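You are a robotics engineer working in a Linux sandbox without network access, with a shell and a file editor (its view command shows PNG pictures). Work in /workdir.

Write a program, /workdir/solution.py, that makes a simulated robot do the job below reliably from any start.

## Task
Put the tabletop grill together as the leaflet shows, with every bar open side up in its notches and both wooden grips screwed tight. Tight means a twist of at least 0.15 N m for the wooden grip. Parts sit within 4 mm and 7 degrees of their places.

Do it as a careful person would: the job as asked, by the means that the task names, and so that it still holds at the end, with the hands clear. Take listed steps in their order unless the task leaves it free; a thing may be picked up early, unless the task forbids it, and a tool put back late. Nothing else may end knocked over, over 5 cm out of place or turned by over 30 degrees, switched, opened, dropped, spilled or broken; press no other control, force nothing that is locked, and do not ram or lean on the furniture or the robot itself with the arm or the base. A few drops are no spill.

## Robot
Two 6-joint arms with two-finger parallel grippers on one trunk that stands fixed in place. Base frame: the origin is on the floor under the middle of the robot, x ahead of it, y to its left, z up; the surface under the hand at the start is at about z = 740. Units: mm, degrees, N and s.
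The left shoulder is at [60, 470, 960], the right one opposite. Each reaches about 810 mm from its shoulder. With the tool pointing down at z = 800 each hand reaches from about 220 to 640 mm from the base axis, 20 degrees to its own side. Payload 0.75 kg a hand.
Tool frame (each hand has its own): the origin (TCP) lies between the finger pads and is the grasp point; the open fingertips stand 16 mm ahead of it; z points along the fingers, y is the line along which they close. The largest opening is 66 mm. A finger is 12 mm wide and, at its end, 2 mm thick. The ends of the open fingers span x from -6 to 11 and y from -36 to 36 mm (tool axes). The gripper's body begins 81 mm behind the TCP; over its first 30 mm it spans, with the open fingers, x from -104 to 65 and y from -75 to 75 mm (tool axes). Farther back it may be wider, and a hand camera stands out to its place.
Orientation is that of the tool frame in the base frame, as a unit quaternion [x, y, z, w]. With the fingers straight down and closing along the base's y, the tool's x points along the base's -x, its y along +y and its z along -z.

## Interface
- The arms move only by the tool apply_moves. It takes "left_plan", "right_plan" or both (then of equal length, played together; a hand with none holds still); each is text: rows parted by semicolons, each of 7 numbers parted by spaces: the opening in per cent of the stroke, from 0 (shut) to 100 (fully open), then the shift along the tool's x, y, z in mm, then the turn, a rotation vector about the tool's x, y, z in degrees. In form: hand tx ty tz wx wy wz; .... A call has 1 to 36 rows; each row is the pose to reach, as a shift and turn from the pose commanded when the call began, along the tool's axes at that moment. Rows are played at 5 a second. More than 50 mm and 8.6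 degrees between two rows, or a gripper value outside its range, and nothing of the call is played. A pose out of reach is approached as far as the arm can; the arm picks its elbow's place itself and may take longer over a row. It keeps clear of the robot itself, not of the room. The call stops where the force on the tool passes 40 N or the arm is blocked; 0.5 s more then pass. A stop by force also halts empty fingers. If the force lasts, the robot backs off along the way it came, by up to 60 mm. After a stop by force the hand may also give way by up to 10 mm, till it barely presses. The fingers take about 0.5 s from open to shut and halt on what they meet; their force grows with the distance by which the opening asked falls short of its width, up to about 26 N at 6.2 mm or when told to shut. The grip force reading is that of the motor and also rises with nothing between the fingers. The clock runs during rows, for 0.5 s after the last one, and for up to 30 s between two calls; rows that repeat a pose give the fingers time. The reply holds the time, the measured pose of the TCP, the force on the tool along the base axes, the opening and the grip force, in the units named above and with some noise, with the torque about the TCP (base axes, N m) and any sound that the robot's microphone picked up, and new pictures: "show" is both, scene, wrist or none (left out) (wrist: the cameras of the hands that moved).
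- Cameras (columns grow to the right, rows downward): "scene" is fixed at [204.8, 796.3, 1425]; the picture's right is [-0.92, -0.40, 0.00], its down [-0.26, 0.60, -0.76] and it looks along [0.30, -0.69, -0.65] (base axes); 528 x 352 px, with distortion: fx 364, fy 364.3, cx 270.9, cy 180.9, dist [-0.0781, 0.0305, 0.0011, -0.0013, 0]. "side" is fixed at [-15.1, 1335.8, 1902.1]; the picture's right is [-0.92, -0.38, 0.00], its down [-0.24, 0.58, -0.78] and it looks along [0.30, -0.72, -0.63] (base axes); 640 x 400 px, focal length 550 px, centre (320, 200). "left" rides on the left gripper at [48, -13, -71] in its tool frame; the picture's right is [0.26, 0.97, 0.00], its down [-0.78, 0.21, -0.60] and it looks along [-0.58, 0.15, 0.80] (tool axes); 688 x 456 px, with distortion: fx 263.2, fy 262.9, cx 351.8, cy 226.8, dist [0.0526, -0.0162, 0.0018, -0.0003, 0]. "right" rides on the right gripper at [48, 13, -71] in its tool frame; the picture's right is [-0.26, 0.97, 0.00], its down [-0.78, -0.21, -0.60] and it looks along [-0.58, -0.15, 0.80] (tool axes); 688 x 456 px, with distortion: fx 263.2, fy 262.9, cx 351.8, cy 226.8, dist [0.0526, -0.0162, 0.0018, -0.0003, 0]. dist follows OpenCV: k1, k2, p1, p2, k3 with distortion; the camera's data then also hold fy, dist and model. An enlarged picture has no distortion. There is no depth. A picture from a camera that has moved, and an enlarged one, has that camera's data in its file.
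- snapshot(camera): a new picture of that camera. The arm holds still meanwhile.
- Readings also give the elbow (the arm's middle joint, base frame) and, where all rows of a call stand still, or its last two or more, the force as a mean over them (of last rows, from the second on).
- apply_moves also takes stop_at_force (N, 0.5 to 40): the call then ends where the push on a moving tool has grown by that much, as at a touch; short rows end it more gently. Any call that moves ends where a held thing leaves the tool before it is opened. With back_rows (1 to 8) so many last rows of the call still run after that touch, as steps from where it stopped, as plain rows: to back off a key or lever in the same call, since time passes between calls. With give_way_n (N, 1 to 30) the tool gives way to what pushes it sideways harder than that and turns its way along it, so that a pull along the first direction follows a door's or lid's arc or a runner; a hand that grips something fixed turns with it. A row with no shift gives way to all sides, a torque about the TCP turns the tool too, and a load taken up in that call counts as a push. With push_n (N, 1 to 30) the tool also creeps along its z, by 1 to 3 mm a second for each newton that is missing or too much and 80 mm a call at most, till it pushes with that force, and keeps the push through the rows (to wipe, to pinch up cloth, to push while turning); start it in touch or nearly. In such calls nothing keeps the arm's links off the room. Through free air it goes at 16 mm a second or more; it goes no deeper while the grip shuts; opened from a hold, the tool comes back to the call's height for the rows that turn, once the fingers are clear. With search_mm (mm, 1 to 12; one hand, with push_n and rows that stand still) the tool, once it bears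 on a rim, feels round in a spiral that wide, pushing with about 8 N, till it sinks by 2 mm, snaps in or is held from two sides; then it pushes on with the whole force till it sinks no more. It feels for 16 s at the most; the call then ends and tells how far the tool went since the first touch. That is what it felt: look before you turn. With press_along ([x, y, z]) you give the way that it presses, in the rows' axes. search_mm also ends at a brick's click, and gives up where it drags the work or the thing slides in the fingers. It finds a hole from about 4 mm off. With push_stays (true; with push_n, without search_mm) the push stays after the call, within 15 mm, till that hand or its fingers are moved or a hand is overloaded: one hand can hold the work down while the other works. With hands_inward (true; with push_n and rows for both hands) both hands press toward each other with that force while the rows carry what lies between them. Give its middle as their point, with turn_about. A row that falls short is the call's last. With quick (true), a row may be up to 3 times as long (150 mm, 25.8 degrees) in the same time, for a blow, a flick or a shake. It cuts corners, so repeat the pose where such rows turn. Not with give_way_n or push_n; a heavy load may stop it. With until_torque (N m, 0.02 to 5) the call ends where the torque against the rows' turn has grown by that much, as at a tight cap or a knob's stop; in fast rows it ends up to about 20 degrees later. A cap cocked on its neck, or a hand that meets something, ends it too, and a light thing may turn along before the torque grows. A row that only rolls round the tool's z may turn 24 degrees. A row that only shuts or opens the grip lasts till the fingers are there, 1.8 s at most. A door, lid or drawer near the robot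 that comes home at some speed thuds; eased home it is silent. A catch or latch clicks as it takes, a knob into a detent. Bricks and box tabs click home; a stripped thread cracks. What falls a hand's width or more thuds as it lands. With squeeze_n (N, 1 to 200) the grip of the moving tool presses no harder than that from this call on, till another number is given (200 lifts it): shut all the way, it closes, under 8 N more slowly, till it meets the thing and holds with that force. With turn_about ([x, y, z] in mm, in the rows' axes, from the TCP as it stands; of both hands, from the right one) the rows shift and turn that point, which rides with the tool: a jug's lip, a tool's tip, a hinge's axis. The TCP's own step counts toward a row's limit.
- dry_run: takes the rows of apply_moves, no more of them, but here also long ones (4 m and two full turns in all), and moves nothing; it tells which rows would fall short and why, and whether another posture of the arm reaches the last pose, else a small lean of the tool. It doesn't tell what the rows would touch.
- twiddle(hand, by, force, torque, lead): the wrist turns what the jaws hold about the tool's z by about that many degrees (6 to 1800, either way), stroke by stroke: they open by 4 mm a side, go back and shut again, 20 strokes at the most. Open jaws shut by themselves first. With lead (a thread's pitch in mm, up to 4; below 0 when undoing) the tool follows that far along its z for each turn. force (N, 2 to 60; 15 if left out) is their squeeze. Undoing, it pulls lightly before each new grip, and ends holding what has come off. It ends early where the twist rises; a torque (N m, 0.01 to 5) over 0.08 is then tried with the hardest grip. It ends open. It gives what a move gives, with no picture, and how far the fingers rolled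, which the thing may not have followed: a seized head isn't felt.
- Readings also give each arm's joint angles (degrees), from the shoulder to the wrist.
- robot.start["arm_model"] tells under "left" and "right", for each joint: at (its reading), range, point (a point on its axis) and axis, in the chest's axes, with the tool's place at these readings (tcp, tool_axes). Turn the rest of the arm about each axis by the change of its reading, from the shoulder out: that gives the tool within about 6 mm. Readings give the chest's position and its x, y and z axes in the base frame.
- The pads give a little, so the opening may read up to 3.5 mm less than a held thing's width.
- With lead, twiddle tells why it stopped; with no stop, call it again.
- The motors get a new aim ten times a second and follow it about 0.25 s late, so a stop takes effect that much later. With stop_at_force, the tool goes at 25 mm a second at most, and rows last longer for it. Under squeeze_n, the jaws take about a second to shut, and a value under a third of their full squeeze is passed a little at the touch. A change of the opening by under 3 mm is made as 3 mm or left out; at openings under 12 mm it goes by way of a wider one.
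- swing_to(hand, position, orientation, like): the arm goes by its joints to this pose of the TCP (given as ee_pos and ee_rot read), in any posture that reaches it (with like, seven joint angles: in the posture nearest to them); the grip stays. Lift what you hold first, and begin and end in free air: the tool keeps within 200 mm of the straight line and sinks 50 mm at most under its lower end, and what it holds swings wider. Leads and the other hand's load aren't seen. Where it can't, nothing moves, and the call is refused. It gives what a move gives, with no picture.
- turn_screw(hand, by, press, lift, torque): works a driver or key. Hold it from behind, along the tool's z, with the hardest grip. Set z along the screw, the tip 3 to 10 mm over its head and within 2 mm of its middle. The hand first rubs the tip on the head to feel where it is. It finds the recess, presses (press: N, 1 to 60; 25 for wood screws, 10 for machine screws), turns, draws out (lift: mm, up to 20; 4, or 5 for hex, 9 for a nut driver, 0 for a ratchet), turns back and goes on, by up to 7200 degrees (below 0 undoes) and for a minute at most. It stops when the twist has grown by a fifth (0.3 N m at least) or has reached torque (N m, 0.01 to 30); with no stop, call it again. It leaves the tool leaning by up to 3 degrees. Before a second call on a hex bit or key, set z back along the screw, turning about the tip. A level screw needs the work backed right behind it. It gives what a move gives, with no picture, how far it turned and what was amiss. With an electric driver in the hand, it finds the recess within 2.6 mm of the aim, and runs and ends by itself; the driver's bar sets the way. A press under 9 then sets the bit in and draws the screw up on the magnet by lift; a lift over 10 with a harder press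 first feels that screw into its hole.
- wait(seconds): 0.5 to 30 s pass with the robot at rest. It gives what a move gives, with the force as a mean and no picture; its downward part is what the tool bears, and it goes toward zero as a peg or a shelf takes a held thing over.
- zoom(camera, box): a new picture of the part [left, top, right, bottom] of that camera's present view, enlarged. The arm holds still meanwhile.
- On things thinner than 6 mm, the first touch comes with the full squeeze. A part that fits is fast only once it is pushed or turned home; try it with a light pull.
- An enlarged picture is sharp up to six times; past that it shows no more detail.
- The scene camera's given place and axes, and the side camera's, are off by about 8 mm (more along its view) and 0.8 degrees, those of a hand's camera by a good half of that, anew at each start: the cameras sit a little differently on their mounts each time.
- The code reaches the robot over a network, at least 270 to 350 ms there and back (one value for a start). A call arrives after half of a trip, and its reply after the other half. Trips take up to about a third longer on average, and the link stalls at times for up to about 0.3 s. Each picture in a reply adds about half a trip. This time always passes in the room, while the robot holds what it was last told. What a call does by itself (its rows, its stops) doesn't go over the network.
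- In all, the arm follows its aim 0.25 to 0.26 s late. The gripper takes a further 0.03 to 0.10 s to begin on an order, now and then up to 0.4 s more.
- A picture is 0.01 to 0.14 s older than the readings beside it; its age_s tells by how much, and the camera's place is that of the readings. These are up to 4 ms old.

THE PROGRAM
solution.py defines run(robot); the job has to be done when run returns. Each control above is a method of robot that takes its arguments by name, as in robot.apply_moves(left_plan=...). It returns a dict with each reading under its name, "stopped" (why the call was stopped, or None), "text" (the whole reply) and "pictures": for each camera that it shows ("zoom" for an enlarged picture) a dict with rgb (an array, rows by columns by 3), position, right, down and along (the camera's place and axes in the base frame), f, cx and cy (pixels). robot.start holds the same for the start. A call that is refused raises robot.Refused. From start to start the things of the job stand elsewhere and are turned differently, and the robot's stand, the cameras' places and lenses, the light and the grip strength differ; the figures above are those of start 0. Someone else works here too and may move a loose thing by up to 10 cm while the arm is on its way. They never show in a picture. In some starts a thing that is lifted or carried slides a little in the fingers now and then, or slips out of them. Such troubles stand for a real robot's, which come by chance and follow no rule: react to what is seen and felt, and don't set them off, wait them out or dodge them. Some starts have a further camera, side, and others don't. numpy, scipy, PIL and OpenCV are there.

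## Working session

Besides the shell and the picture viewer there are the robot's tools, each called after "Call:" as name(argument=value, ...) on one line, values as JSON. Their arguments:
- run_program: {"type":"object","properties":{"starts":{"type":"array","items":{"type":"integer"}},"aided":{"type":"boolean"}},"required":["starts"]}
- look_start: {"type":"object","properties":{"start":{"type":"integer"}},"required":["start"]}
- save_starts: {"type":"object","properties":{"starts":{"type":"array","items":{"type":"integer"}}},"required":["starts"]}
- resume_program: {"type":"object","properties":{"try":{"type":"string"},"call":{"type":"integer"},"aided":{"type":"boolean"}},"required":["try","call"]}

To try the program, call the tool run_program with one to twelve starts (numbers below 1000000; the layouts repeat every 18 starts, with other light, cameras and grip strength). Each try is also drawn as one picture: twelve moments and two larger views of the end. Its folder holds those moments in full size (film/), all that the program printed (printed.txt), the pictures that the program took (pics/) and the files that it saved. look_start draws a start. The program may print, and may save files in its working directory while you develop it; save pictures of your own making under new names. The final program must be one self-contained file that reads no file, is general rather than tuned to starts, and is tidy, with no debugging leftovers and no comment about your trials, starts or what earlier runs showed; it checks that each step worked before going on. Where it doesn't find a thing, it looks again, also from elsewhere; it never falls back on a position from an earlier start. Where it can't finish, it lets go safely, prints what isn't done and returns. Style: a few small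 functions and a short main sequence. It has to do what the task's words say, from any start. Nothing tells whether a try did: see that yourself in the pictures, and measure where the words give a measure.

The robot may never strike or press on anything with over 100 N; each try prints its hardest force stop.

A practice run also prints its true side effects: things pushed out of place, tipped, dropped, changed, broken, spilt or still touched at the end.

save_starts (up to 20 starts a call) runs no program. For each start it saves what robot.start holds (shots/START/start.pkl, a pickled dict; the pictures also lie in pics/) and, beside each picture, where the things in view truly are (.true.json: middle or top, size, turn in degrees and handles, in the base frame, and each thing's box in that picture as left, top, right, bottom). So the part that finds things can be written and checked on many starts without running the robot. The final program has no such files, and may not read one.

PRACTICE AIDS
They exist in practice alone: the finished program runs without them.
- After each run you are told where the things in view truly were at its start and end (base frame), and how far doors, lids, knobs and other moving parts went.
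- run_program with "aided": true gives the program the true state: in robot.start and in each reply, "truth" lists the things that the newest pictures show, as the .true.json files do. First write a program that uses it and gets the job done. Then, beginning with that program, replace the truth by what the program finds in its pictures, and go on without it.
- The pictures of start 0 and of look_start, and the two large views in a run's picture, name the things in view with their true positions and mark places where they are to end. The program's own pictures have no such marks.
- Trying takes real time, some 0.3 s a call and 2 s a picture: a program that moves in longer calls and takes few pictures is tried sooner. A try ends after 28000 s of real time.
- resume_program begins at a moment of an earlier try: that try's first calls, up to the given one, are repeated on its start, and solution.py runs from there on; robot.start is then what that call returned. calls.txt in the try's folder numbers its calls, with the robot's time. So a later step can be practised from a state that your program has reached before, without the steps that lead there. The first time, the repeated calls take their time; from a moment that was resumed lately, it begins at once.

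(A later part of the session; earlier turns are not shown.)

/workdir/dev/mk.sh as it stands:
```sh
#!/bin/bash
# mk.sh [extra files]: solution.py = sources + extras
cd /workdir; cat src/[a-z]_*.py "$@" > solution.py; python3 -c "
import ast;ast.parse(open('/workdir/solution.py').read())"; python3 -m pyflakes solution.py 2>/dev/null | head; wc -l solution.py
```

View /workdir/runs/050_start252/film.png

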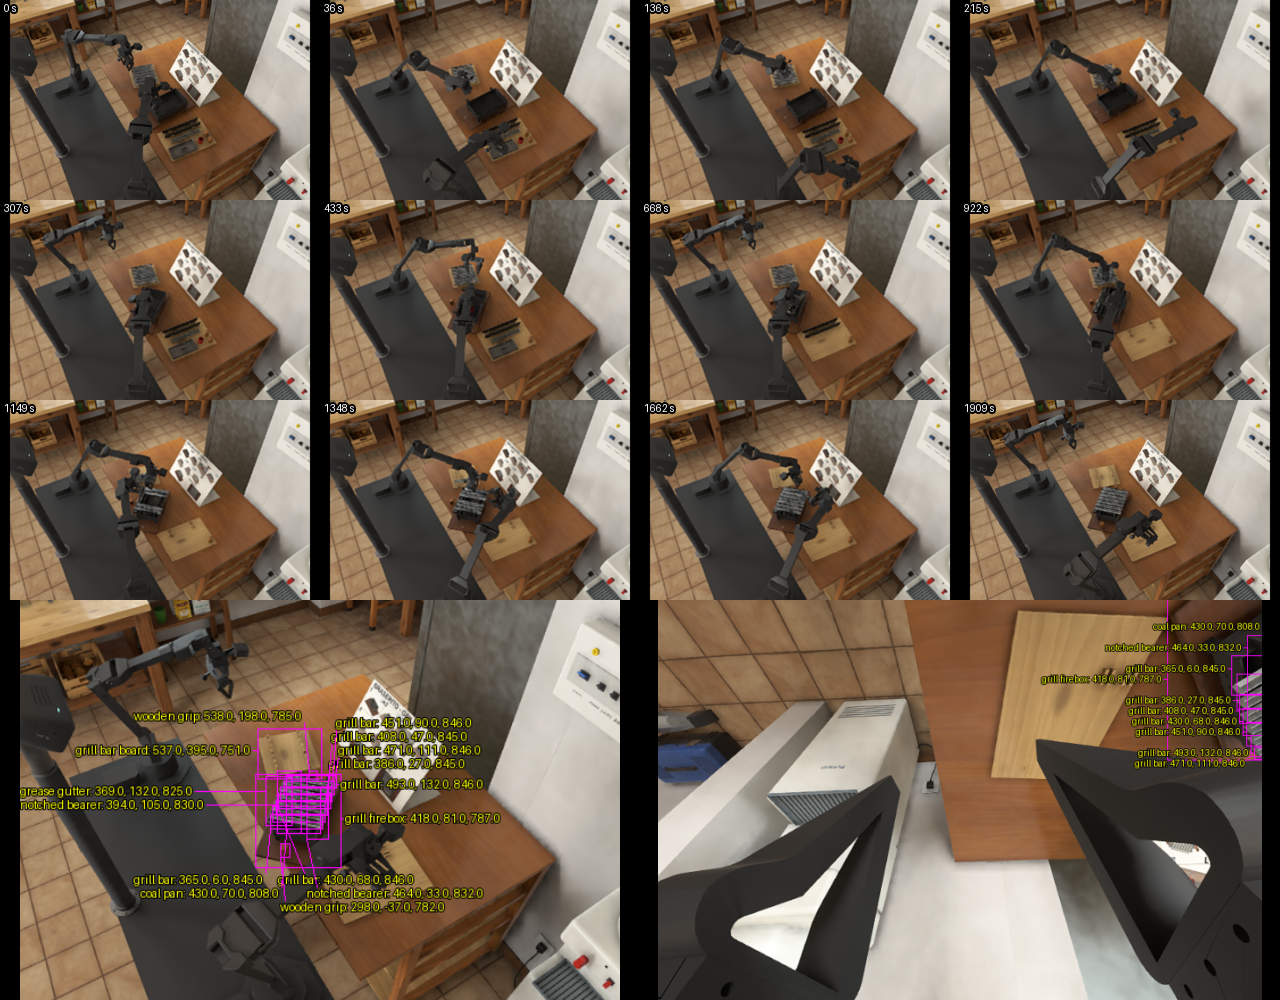

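```bash
cd /workdir && grep -E "grip1[56]|SHOVE|shove|TROUBLE|DRAG|edge" runs/050_start255/log.txt | grep -vE " see |held" | cut -c1-170 | uniq -f3 | head -70; grep -E "DRAG|edge|END|roll" runs/050_start252/log.txt | cut -c1-170 | grep -v "roll" ; cat src/k_drag.py
```

```text
[  38   104]   hunt grip15 2 c=[ 666.4 -337.1  773.8] yaw=-1.8 tilt=0.2
[  38   104]   hunt grip16 1 lost
[  38   104] FOUND grip15 c=[ 666.4 -337.1  773.8] yaw=-1.8 tilt=0.2
[  38   104] FOUND grip16 lost
[  38   104] edge 345.95936143503616
[  38   104] FIND grip16 (np.float64(543.3192403916615), np.float64(-247.68891156092081))
[  41   121]   hunt grip16 3 lost
[  59   163]   hunt grip16 3 c=[ 728.6 -274.9  753.5] yaw=82.4 tilt=90.0
[  59   163] VERIFY grip16 [ 723.96 -299.51  753.51] 0.0
[  65   185]   hunt grip16 11 c=[ 729.6 -274.8  754. ] yaw=-107.1 tilt=90.1
[  78   220] DRAG [-75. -53.] [620.41  86.02] -90.1 to [582.16  93.92] -82.3
[  95   258] DRAGGED [584.92  97.92] -80.4 short 519.3318330503783
[  95   258] DRAG [  0. -53.] [584.92  97.92] -80.4 to [562.61  89.48] -79.6
[ 113   286] DRAGGED [556.79  90.16] -78.1 short 398.08028968235095
[ 113   286] DRAG [  0. -53.] [556.79  90.16] -78.1 to [473.21  87.96] -80.6
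[ 133   319] DRAGGED [461.72  82.13] -80.5 short 42.277814678478876
[ 133   319] DRAG [-75. -53.] [461.72  82.13] -80.5 to [478.15  99.74] -88.0
[ 149   344] DRAGGED [480.95 100.71] -88.0 short 86.91680655399915
[ 149   344] DRAG [ 75. -53.] [480.95 100.71] -88.0 to [443.49  77.36] -93.3
[ 165   370] DRAGGED [433.61  74.26] -94.2 short 0.0
[ 165   370] route grip15 25.0 right [  0. -25.   0.  -2.   0. -29.] relay [458.  36. 790.] 1.0
[ 165   370] route grip16 inf left [  0.  -0.   0.   4.   0. -37.] goal
[ 165   370] pick grip15 c=[ 666.  -337.3  774.4] yaw=-1.8 tilt=0.1
[ 174   388] lower grip15
[ 182   410] insert grip15 c=[456.6  34.1 820.3] yaw=48.5 tilt=0.8
[ 187   416] inserted -0.2 grip15 [ 0.13 -0.72 -0.46  2.68 -0.06 -0.21]
[ 194   425]   hunt grip15 2 c=[459.6  38.  814.8] yaw=48.0 tilt=0.5
[ 194   425] relocated grip15 c=[459.6  38.  814.8] yaw=48.0 tilt=0.5
[ 194   425] PUT grip15 c=[459.6  38.  814.8] yaw=48.0 tilt=0.5
[ 194   425] route grip15 11.5 left [  0. -25.   0.  -2.   0. -29.] relay [501. 284. 740.] 1.0
[ 194   425] route grip16 84.3 right [  -5. -125.  125.   -1.   -6.  -25.] relay [ 399. -208.  761.] 0.0
[ 194   425] pick grip15 c=[459.6  38.  814.8] yaw=48.0 tilt=0.5
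[ 204   449] lower grip15
[ 212   470] insert grip15 c=[498.7 286.  769.8] yaw=-80.9 tilt=0.6
[ 218   477] inserted 0.9 grip15 [ 0.39 -0.42  0.04  1.96  3.4   0.91]
[ 225   486]   hunt grip15 2 c=[503.6 282.8 766. ] yaw=-81.3 tilt=0.2
[ 225   486] relocated grip15 c=[503.6 282.8 766. ] yaw=-81.3 tilt=0.2
[ 225   486] PUT grip15 c=[503.6 282.8 766. ] yaw=-81.3 tilt=0.2
[ 225   486] route grip15 0.6 left [  0.  -0.   0.   4.   0. -37.] goal
[ 225   486] route grip16 inf left [  0.  -0.   0.   4.   0. -37.] goal
[ 225   486] TROUBLE no wooden grip could be taken to its place
[ 228   500] route grip16 inf left [  0.  -0.   0.   4.   0. -37.] goal
[ 228   500] TROUBLE no wooden grip could be taken to its place
[ 228   500] route grip16 inf left [  0.  -0.   0.   4.   0. -37.] goal
[ 228   500] TROUBLE no wooden grip could be taken to its place
[ 228   500] route grip16 inf left [  0.  -0.   0.   4.   0. -37.] goal
[ 228   500] TROUBLE no wooden grip could be taken to its place
[ 228   500] route grip16 inf left [  0.  -0.   0.   4.   0. -37.] goal
[ 228   500] TROUBLE no wooden grip could be taken to its place
[ 228   500] route grip16 inf left [  0.  -0.   0.   4.   0. -37.] goal
[ 228   500] TROUBLE no wooden grip could be taken to its place
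[ 228   500] route grip16 inf left [  0.  -0.   0.   4.   0. -37.] goal
[ 228   500] TROUBLE no wooden grip could be taken to its place
[ 742  1371] route grip15 23.1 left [  0. -50.   0.  -5.   0. -31.] relay [ 403. -167.  748.] 1.0
[ 742  1371] route grip16 29.4 right [ -11. -122.  122.   -2.   -4.  -25.] relay [ 497. -269.  761.] 0.0
[ 742  1371] pick grip15 c=[503.9 283.8 766.2] yaw=-81.3 tilt=0.3
[ 752  1396] lower grip15
[ 761  1426] insert grip15 c=[ 401.8 -168.5  778.4] yaw=-42.3 tilt=0.7
[ 768  1434] inserted 1.0 grip15 [-0.48 -0.01  0.38  0.84 -0.58  0.98]
[ 775  1442]   hunt grip15 2 c=[ 403.1 -166.9  773.6] yaw=-42.0 tilt=0.1
[ 775  1442] relocated grip15 c=[ 403.1 -166.9  773.6] yaw=-42.0 tilt=0.1
[ 775  1442] PUT grip15 c=[ 403.1 -166.9  773.6] yaw=-42.0 tilt=0.1
[ 775  1442] route grip15 0.6 right [  0.  -0.   0.   4.   0. -37.] goal
[ 775  1442] route grip16 29.4 right [ -11. -122.  122.   -2.   -4.  -25.] relay [ 526. -334.  761.] 0.0
[ 775  1442] pick grip15 c=[ 403.1 -166.9  773.6] yaw=-42.0 tilt=0.1
[ 790  1475] TROUBLE the fingers shut to 0.0 mm on the wooden grip
[ 791  1479] FIND grip15 (np.float64(403.45684206327167), np.float64(-167.82031746628644))
[ 794  1484]   hunt grip15 4 lost
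[ 794  1484]   hunt grip15 3 c=[ 430.5 -166.1  768.5] yaw=-9.9 tilt=91.1
[ 794  1484] VERIFY grip15 [ 454.43 -158.91  768.96] -0.02
[  38   110] edge 291.51983942681045
[  59   177] DRAG [  0. -53.] [520.    30.21] -176.9 to [491.46 108.14] -173.0
[  81   226] DRAGGED [487.97 108.42] -174.3 short 267.3786156730139
[  81   226] DRAG [ 75. -53.] [487.97 108.42] -174.3 to [465.69  56.76] -156.9
[ 101   259] DRAGGED [460.79  55.39] -158.3 short 220.46188154954848
[ 101   259] DRAG [-75. -53.] [460.79  55.39] -158.3 to [408.43  76.11] -140.9
[ 121   292] DRAGGED [408.27  82.06] -140.1 short 113.12474730856212
[ 121   292] DRAG [120.5  47.5] [408.27  82.06] -140.1 to [419.73  78.09] -134.8
[ 142   331] DRAGGED [419.23  77.85] -136.0 short 83.65966508841706
[1018  1908] END firebox0 c=[418.8  76.  787.6] yaw=-136.1 tilt=0.1
[1018  1908] END board1 c=[ 503.1 -251.9  749.5] yaw=-5.7 tilt=0.1
[1018  1908] END rack2 c=[540.1 391.4 750.8] yaw=163.9 tilt=0.0
[1018  1908] END pan3 c=[431.2  65.  808.5] yaw=43.7 tilt=0.8 seat0 [-0.63 -0.21 -0.21  1.45  0.67 -0.43]
[1018  1908] END cup4 c=[365.1 131.4 775.4] yaw=-46.2 tilt=0.7 seat0 [ 0.32 -0.51 -0.09  1.46 -0.1  -0.57]
[1018  1908] END gutter5 c=[370.2 127.4 826. ] yaw=-136.1 tilt=1.5 seat0 [ 1.33  0.23 -0.08 -0.82 -0.44 -0.54]
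[1018  1908] END bearer6 c=[465.5  28.2 831.8] yaw=43.9 tilt=0.7 seat0 [-0.48 -0.18 -0.06  0.6   0.35  1.05]
[1018  1908] END bearer7 c=[396.1 100.5 830.6] yaw=-136.1 tilt=0.8 seat1 [ 0.63  0.18 -0.02 -0.76 -0.58  0.06]
[1018  1908] END bar8 c=[366.3   1.2 846.4] yaw=-46.2 tilt=0.8 seat6 [ 0.28 -0.64 -0.16  0.15  0.4  -0.19]
[1018  1908] END bar9 c=[387.3  22.4 846.7] yaw=-46.3 tilt=0.9 seat5 [-0.61 -0.64 -0.2  -0.54  0.15  0.  ]
[1018  1908] END bar10 c=[431.2  63.3 847. ] yaw=-46.3 tilt=0.8 seat3 [ 0.07 -0.72 -0.24  0.43  0.22  0.3 ]
[1018  1908] END bar11 c=[452.7  84.4 847.1] yaw=-46.2 tilt=0.7 seat2 [-0.06 -0.59 -0.13  0.21  0.37  0.32]
[1018  1908] END bar12 c=[473.8 106.  847. ] yaw=-46.2 tilt=1.1 seat1 [ 0.8  -0.63 -0.12 -0.68  0.63  0.2 ]
[1018  1908] END bar13 c=[495.2 126.7 847.3] yaw=-46.2 tilt=1.0 seat0 [-0.81 -0.58 -0.18 -0.79  0.2   0.47]
[1018  1908] END bar14 c=[409.6  42.6 846.8] yaw=-46.3 tilt=1.2 seat4 [ 0.83 -0.66 -0.21  0.36  0.44  0.1 ]
[1018  1908] END grip15 c=[297.9 -40.6 784.3] yaw=59.0 tilt=0.3 seat1 [-0.14 -0.04  0.02  0.08 -0.13  0.41]
[1018  1908] END grip16 c=[539.3 192.9 785.5] yaw=28.2 tilt=1.2 seat0 [-0.6  -0.93 -0.71  0.2   0.21  1.25]
# ---------------------------------------------------------------- sliding things to where the hands can work

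WALL_SPOTS = np.concatenate([shift(block((-75, 0, 75), (-70.5, 70.5), [0])[:, 0], block((-75, 0, 75), (-53, 88), [0])[:, 1], 83),
                             shift(*block((-120.5, 120.5), (-12.5, 47.5), [83]).T) @ turn("z", 90)])
FOOTPRINT = np.concatenate([block(np.linspace(-190, 190, 21), (-102.5, 102.5), [0]), block((-190, 190), np.arange(-82, 83, 20.5), [0])])
FEET = block((-165, 165), (-77.5, 77.5), [0])


def remoteness(points):
    """The distances of points from the left and the right shoulder, seen from above."""
    return np.array([norm((points - shoulder(side))[..., :2], axis=-1) for side in (-1, 1)])


def stretches(world, kind, poses):
    """How far the arm on the parts' side, and the other one, must stretch to each seat; a hand may lean along a long part."""
    slide = 0 if kind.spins is ALL_ROUND else 105
    distances = remoteness(carry(poses[..., None, :, :] @ kind.seats, block((-slide, slide), [0], [0]))).min(-1)
    return distances[::-1] if np.median([thing.last[1] for thing in world.things if thing.kind is kind]) < 0 else distances


def shortfall(world, poses, margin=0):
    """How far the seats lie out of reach, and the feet off the table, at each pose of the firebox.
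    Bearers and bars change hands in a seat only."""
    total = 2 * np.maximum(0, world.table[:, 0].min() + margin - 3 - carry(poses, FEET)[..., 0].min(-1))
    for kind in LEAFLET_ORDER:
        excess = np.maximum(0, stretches(world, kind, poses) + margin - 570)
        total += excess.min(0).max(-1) * (2 if kind is WOODEN_GRIP else 0.5)
        if kind is NOTCHED_BEARER or kind is GRILL_BAR:
            total += excess.max(0).min(-1)
    return total


def drag_map(world):
    """A function that tells of poses of the firebox how crowded it is there, and how far out of reach.
    In passing one corner may jut out over the table's edge, but never two."""
    start, edge = world.box.pose, world.table[:, 0].min()
    taken = obstacles(world, world.box, *world.riders(world.box)).maps[0] > TABLE
    gaps = ndimage.distance_transform_edt(~taken) - ndimage.distance_transform_edt(taken)
    low, step = np.array([-100, start[0, 3] - 250, start[1, 3] - 200]), np.array([4, 10, 10])
    spots = shift(*grid(low[1] + 10 * np.arange(32), low[2] + 10 * np.arange(41)), TABLE).reshape(32, 41, 4, 4)
    maps = np.zeros((2, 51, 32, 41))
    for k in range(51):
        poses = spots @ turn("z", heading(start) + low[0] + 4 * k)
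        cells = Relief.cells(carry(poses, FOOTPRINT))
        juts = np.maximum(0, edge + 8 - np.sort(carry(poses, block((-190, 190), (-102.5, 102.5), [0]))[..., 0]))
        crowding = (np.maximum(0, 22 - gaps[cells[..., 1], cells[..., 0]].min(-1)) / 5) ** 2
        maps[:, k] = crowding + juts[..., 0] / 8 + (juts[..., 1] / 3) ** 2, shortfall(world, poses, 15)

    def look_up(poses):
        places = np.column_stack([heading(poses @ inv(start)), poses[:, :2, 3]])
        return [ndimage.map_coordinates(m, ((places - low) / step).T, order=1, cval=1e4) for m in maps]

    return look_up


def trailed(poses, points, pulls, gyration=130):
    """The poses of a thing after a point of it is drawn by a short pull; it trails like a cart."""
    levers = points - poses[:, :3, 3]
    angles = np.cross(levers, pulls)[:, 2] / (gyration ** 2 + (levers[:, :2] ** 2).sum(1)) / DEG
    return shift(*(points + pulls).T) @ turn("z", angles) @ shift(*-points.T) @ poses


def plan_drag(world):
    """A beam search over runs of straight pulls at the walls; returns the first pull's spot and end pose."""
    look_up, pulls = drag_map(world), circle(0, 0, 0, 12, 16)[1:]
    poses, costs, firsts = world.box.pose[None], np.zeros(1), None
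    best = (3 * look_up(poses)[1][0], None, None)
    for _ in range(5):
        run, spot, pull = grid(np.arange(len(poses)), np.arange(len(WALL_SPOTS)), np.arange(len(pulls)))
        pose, cost, ends = poses[run], costs[run] + 25, []
        points = (pose @ WALL_SPOTS[spot])[:, :3, 3]
        for k in range(7):
            pose = trailed(pose, points + k * pulls[pull], pulls[pull])
            crowding, lacking = look_up(pose)
            cost = cost + 2 + crowding + np.maximum(0, remoteness(points + k * pulls[pull]).min(0) - 575) ** 2 / 50
            ends.append((pose, cost, cost + 3 * lacking + 2 * crowding, run, spot))
        pose, cost, total, run, spot = (np.concatenate(column) for column in zip(*ends[1:]))
        order = np.argsort(total)[:8000]
        cells = np.column_stack([heading(pose[order]) / 6, pose[order, :2, 3] / 22]).round()
        keep = order[np.sort(np.unique(cells, axis=0, return_index=True)[1])[:120]]
        poses, costs = pose[keep], cost[keep]
        firsts = [firsts[run[k]] if firsts else (WALL_SPOTS[spot[k]], pose[k]) for k in keep]
        best = min(best, (total[keep[0]], *firsts[0]), key=lambda plan: plan[0])
    return best[1:]


def drag(world, spot, target):
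    """Pinches the firebox's wall at a spot and draws it toward a pose."""
    box, relief = world.box, obstacles(world, world.box)
    grasps = [grasp._replace(tool=spot @ spin @ grasp.tool) for grasp in pinches([0], [0], 0, 18, 3) for spin in BOTH_WAYS]
    arm, grasp = min(itertools.product(world.arms, grasps), key=lambda way: way[1].cost + best_tools(
        way[0], BOX, np.array([box.pose, target]), way[1], relief)[1].clip(0, (np.inf, 30)).sum())
    close_on(world, box, arm, grasp)
    try:
        follow(world, arm, line(arm, arm.tool(), target @ grasp.tool, 6))
        settle(world, arm, target @ grasp.tool, FINGERTIPS, 5)
    finally:
        tip = shift(*(arm.tool() @ shift(4, 0, 16))[:2, 3])
        guesses = [tip @ turn("z", angle) @ shift(*-(target @ spot)[:2, 3]) @ target for angle in (0, -5, 5, -10, 10)]
        let_go(world, arm, grasp.opening)
        relocate(world, box, [(guess, LEVEL) for guess in guesses], look_over(world, arm, (*target[:2, 3], 170), [], enlarge=False))


def draw_near(world):
    """Slides the firebox over the table until the hands can reach all its seats."""
    for _ in range(10):
        spot, target = plan_drag(world) if shortfall(world, world.box.pose) else (None, None)
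        if spot is None:
            return
        with attempt(world):
            drag(world, spot, target)


def plan_shove(world, thing):
    """The arm, a tool pose beside a part, and the push from there that best clears the part for a grasp."""
    kind, shape, count, relief = thing.kind, thing.shape, 2000, obstacles(world, thing)
    skin, poses = carry(thing.pose, shape.skin), np.tile(thing.pose @ shift(*shape.middle), (count, 1, 1))
    spots = RANDOM.choice(skin[skin[:, 2] <= np.quantile(skin[:, 2], 0.7)], count)
    ways = turn("z", heading(thing.pose) + RANDOM.integers(48, size=count) * 180 / len(kind.spins))
    pushes = ways[:, :3, 0] * RANDOM.uniform(15, 70, (count, 1))
    tools = (shift(*spots.T) @ ways @ shift(-10) @ turn("z", 90 * RANDOM.integers(4, size=count))
             @ turn("y", RANDOM.normal(180, 18, count)) @ shift(-4, 0, -16))
    costs = np.array([tool_costs(arm, tools, 0, obstacles(world)) for arm in world.arms]) + norm(pushes, axis=1) / 20
    for k in range(4):
        poses = trailed(poses, spots + k * pushes / 4, pushes / 4, 0.6 * shape.radius)
        points = carry(poses, shape.skin[::1 + len(shape.skin) // 100] - shape.middle)[..., None, :]
        costs += 100 * (relief.room(points) < -2).mean(1)
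        costs += [tool_costs(arm, shift(*pushes.T * (k + 1) / 4) @ tools, 0, relief) / 2 for arm in world.arms]
    costs += 60 * (relief.room(points, 15) < -2).mean(1) + 99 * (poses[:, 0, 3] < world.table[:, 0].min() + 30)
    costs += np.maximum(0, remoteness(poses[:, :3, 3]).min(0) - 560) / 2
    few = np.argsort(costs.min(0))[:40]
    best = few[(costs.min(0)[few] + grasp_costs(world, thing, poses[few] @ shift(*-shape.middle)).clip(0, 40)).argmin()]
    if costs[:, best].min() == np.inf:
        raise Trouble(f"the fingers cannot get at the {kind.name}")
    return world.arms[costs[:, best].argmin()], tools[best], pushes[best] + 6 * unit(pushes[best])


def shove(world, thing):
    """Pushes a part that is hemmed in with the shut fingertips."""
    arm, tool, push = plan_shove(world, thing)
    travel(world, arm, arm.joints(tool @ HOVER))
    recheck(world, thing, take_picture(world, arm))
    set_opening(world, arm, 0)
    for left in (25, 0):
        follow(world, arm, line(arm, arm.tool(), tool @ shift(z=-left), 10))
        settle(world, arm, tool @ shift(z=-left), FINGERTIPS, 1.5)
    thing.lose()
    for share in np.linspace(0, 1, int(norm(push) / 8) + 2)[1:]:
        nudge(world, arm, shift(*share * push) @ tool, FINGERTIPS, 0.3)
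    let_go(world, arm, 0)
```

```bash
cd /workdir && dev/mk.sh && diff dev/solution_046.py solution.py; rm -rf dev/src_051; cp -r src dev/src_051; cp solution.py dev/solution_051.py; grep -nE "open\(|pickle|truth|log\(" solution.py | grep -v "np.log"; awk 'length>140' solution.py | wc -l
```

```text
2214 solution.py
729c729
< LEVEL, FLAT = (0.02, 0.02, 2, 8, 8, 0.05), (0.7, 0.7, 4, 6, 6, 0.7)
---
> LEVEL, FLAT, RIDING = (0.02, 0.02, 2, 8, 8, 0.05), (0.7, 0.7, 4, 6, 6, 0.7), (3, 3, 1, 2, 2, 3)
1380a1381,1390
> def overhang(world, view, thing):
>     """How far along its length a view shows a long part from where it is thought to be. Only its ends tell."""
>     if thing.kind.spins is not BOTH_WAYS or not shows_much(world, view, thing):
>         return 0
>     picture, xs, (points, along) = view.picture, np.arange(-40, 41), edges_of(world, view, thing)
>     moved = points + xs[:, None, None] * world.relative(view, thing)[0][:3, 0]
>     scores = len(points) * picture.rate(picture.project(moved), picture.normals(moved, along), 0.5)
>     return xs[np.argmax(scores - 0.5 * abs(xs))]
> 
> 
1382c1392
<     """Looks at the grill from two sides."""
---
>     """Looks at the grill from two sides. A long part that juts out may ride on the edge of its seat."""
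1391a1402,1405
>         elif abs(x := max((overhang(world, view, thing) for view in views), key=abs, default=0)) > 2:
>             world.put(thing, thing.pose @ shift(x), RIDING)
>             for view in views:
>                 observe(world, view, [thing])
0
```

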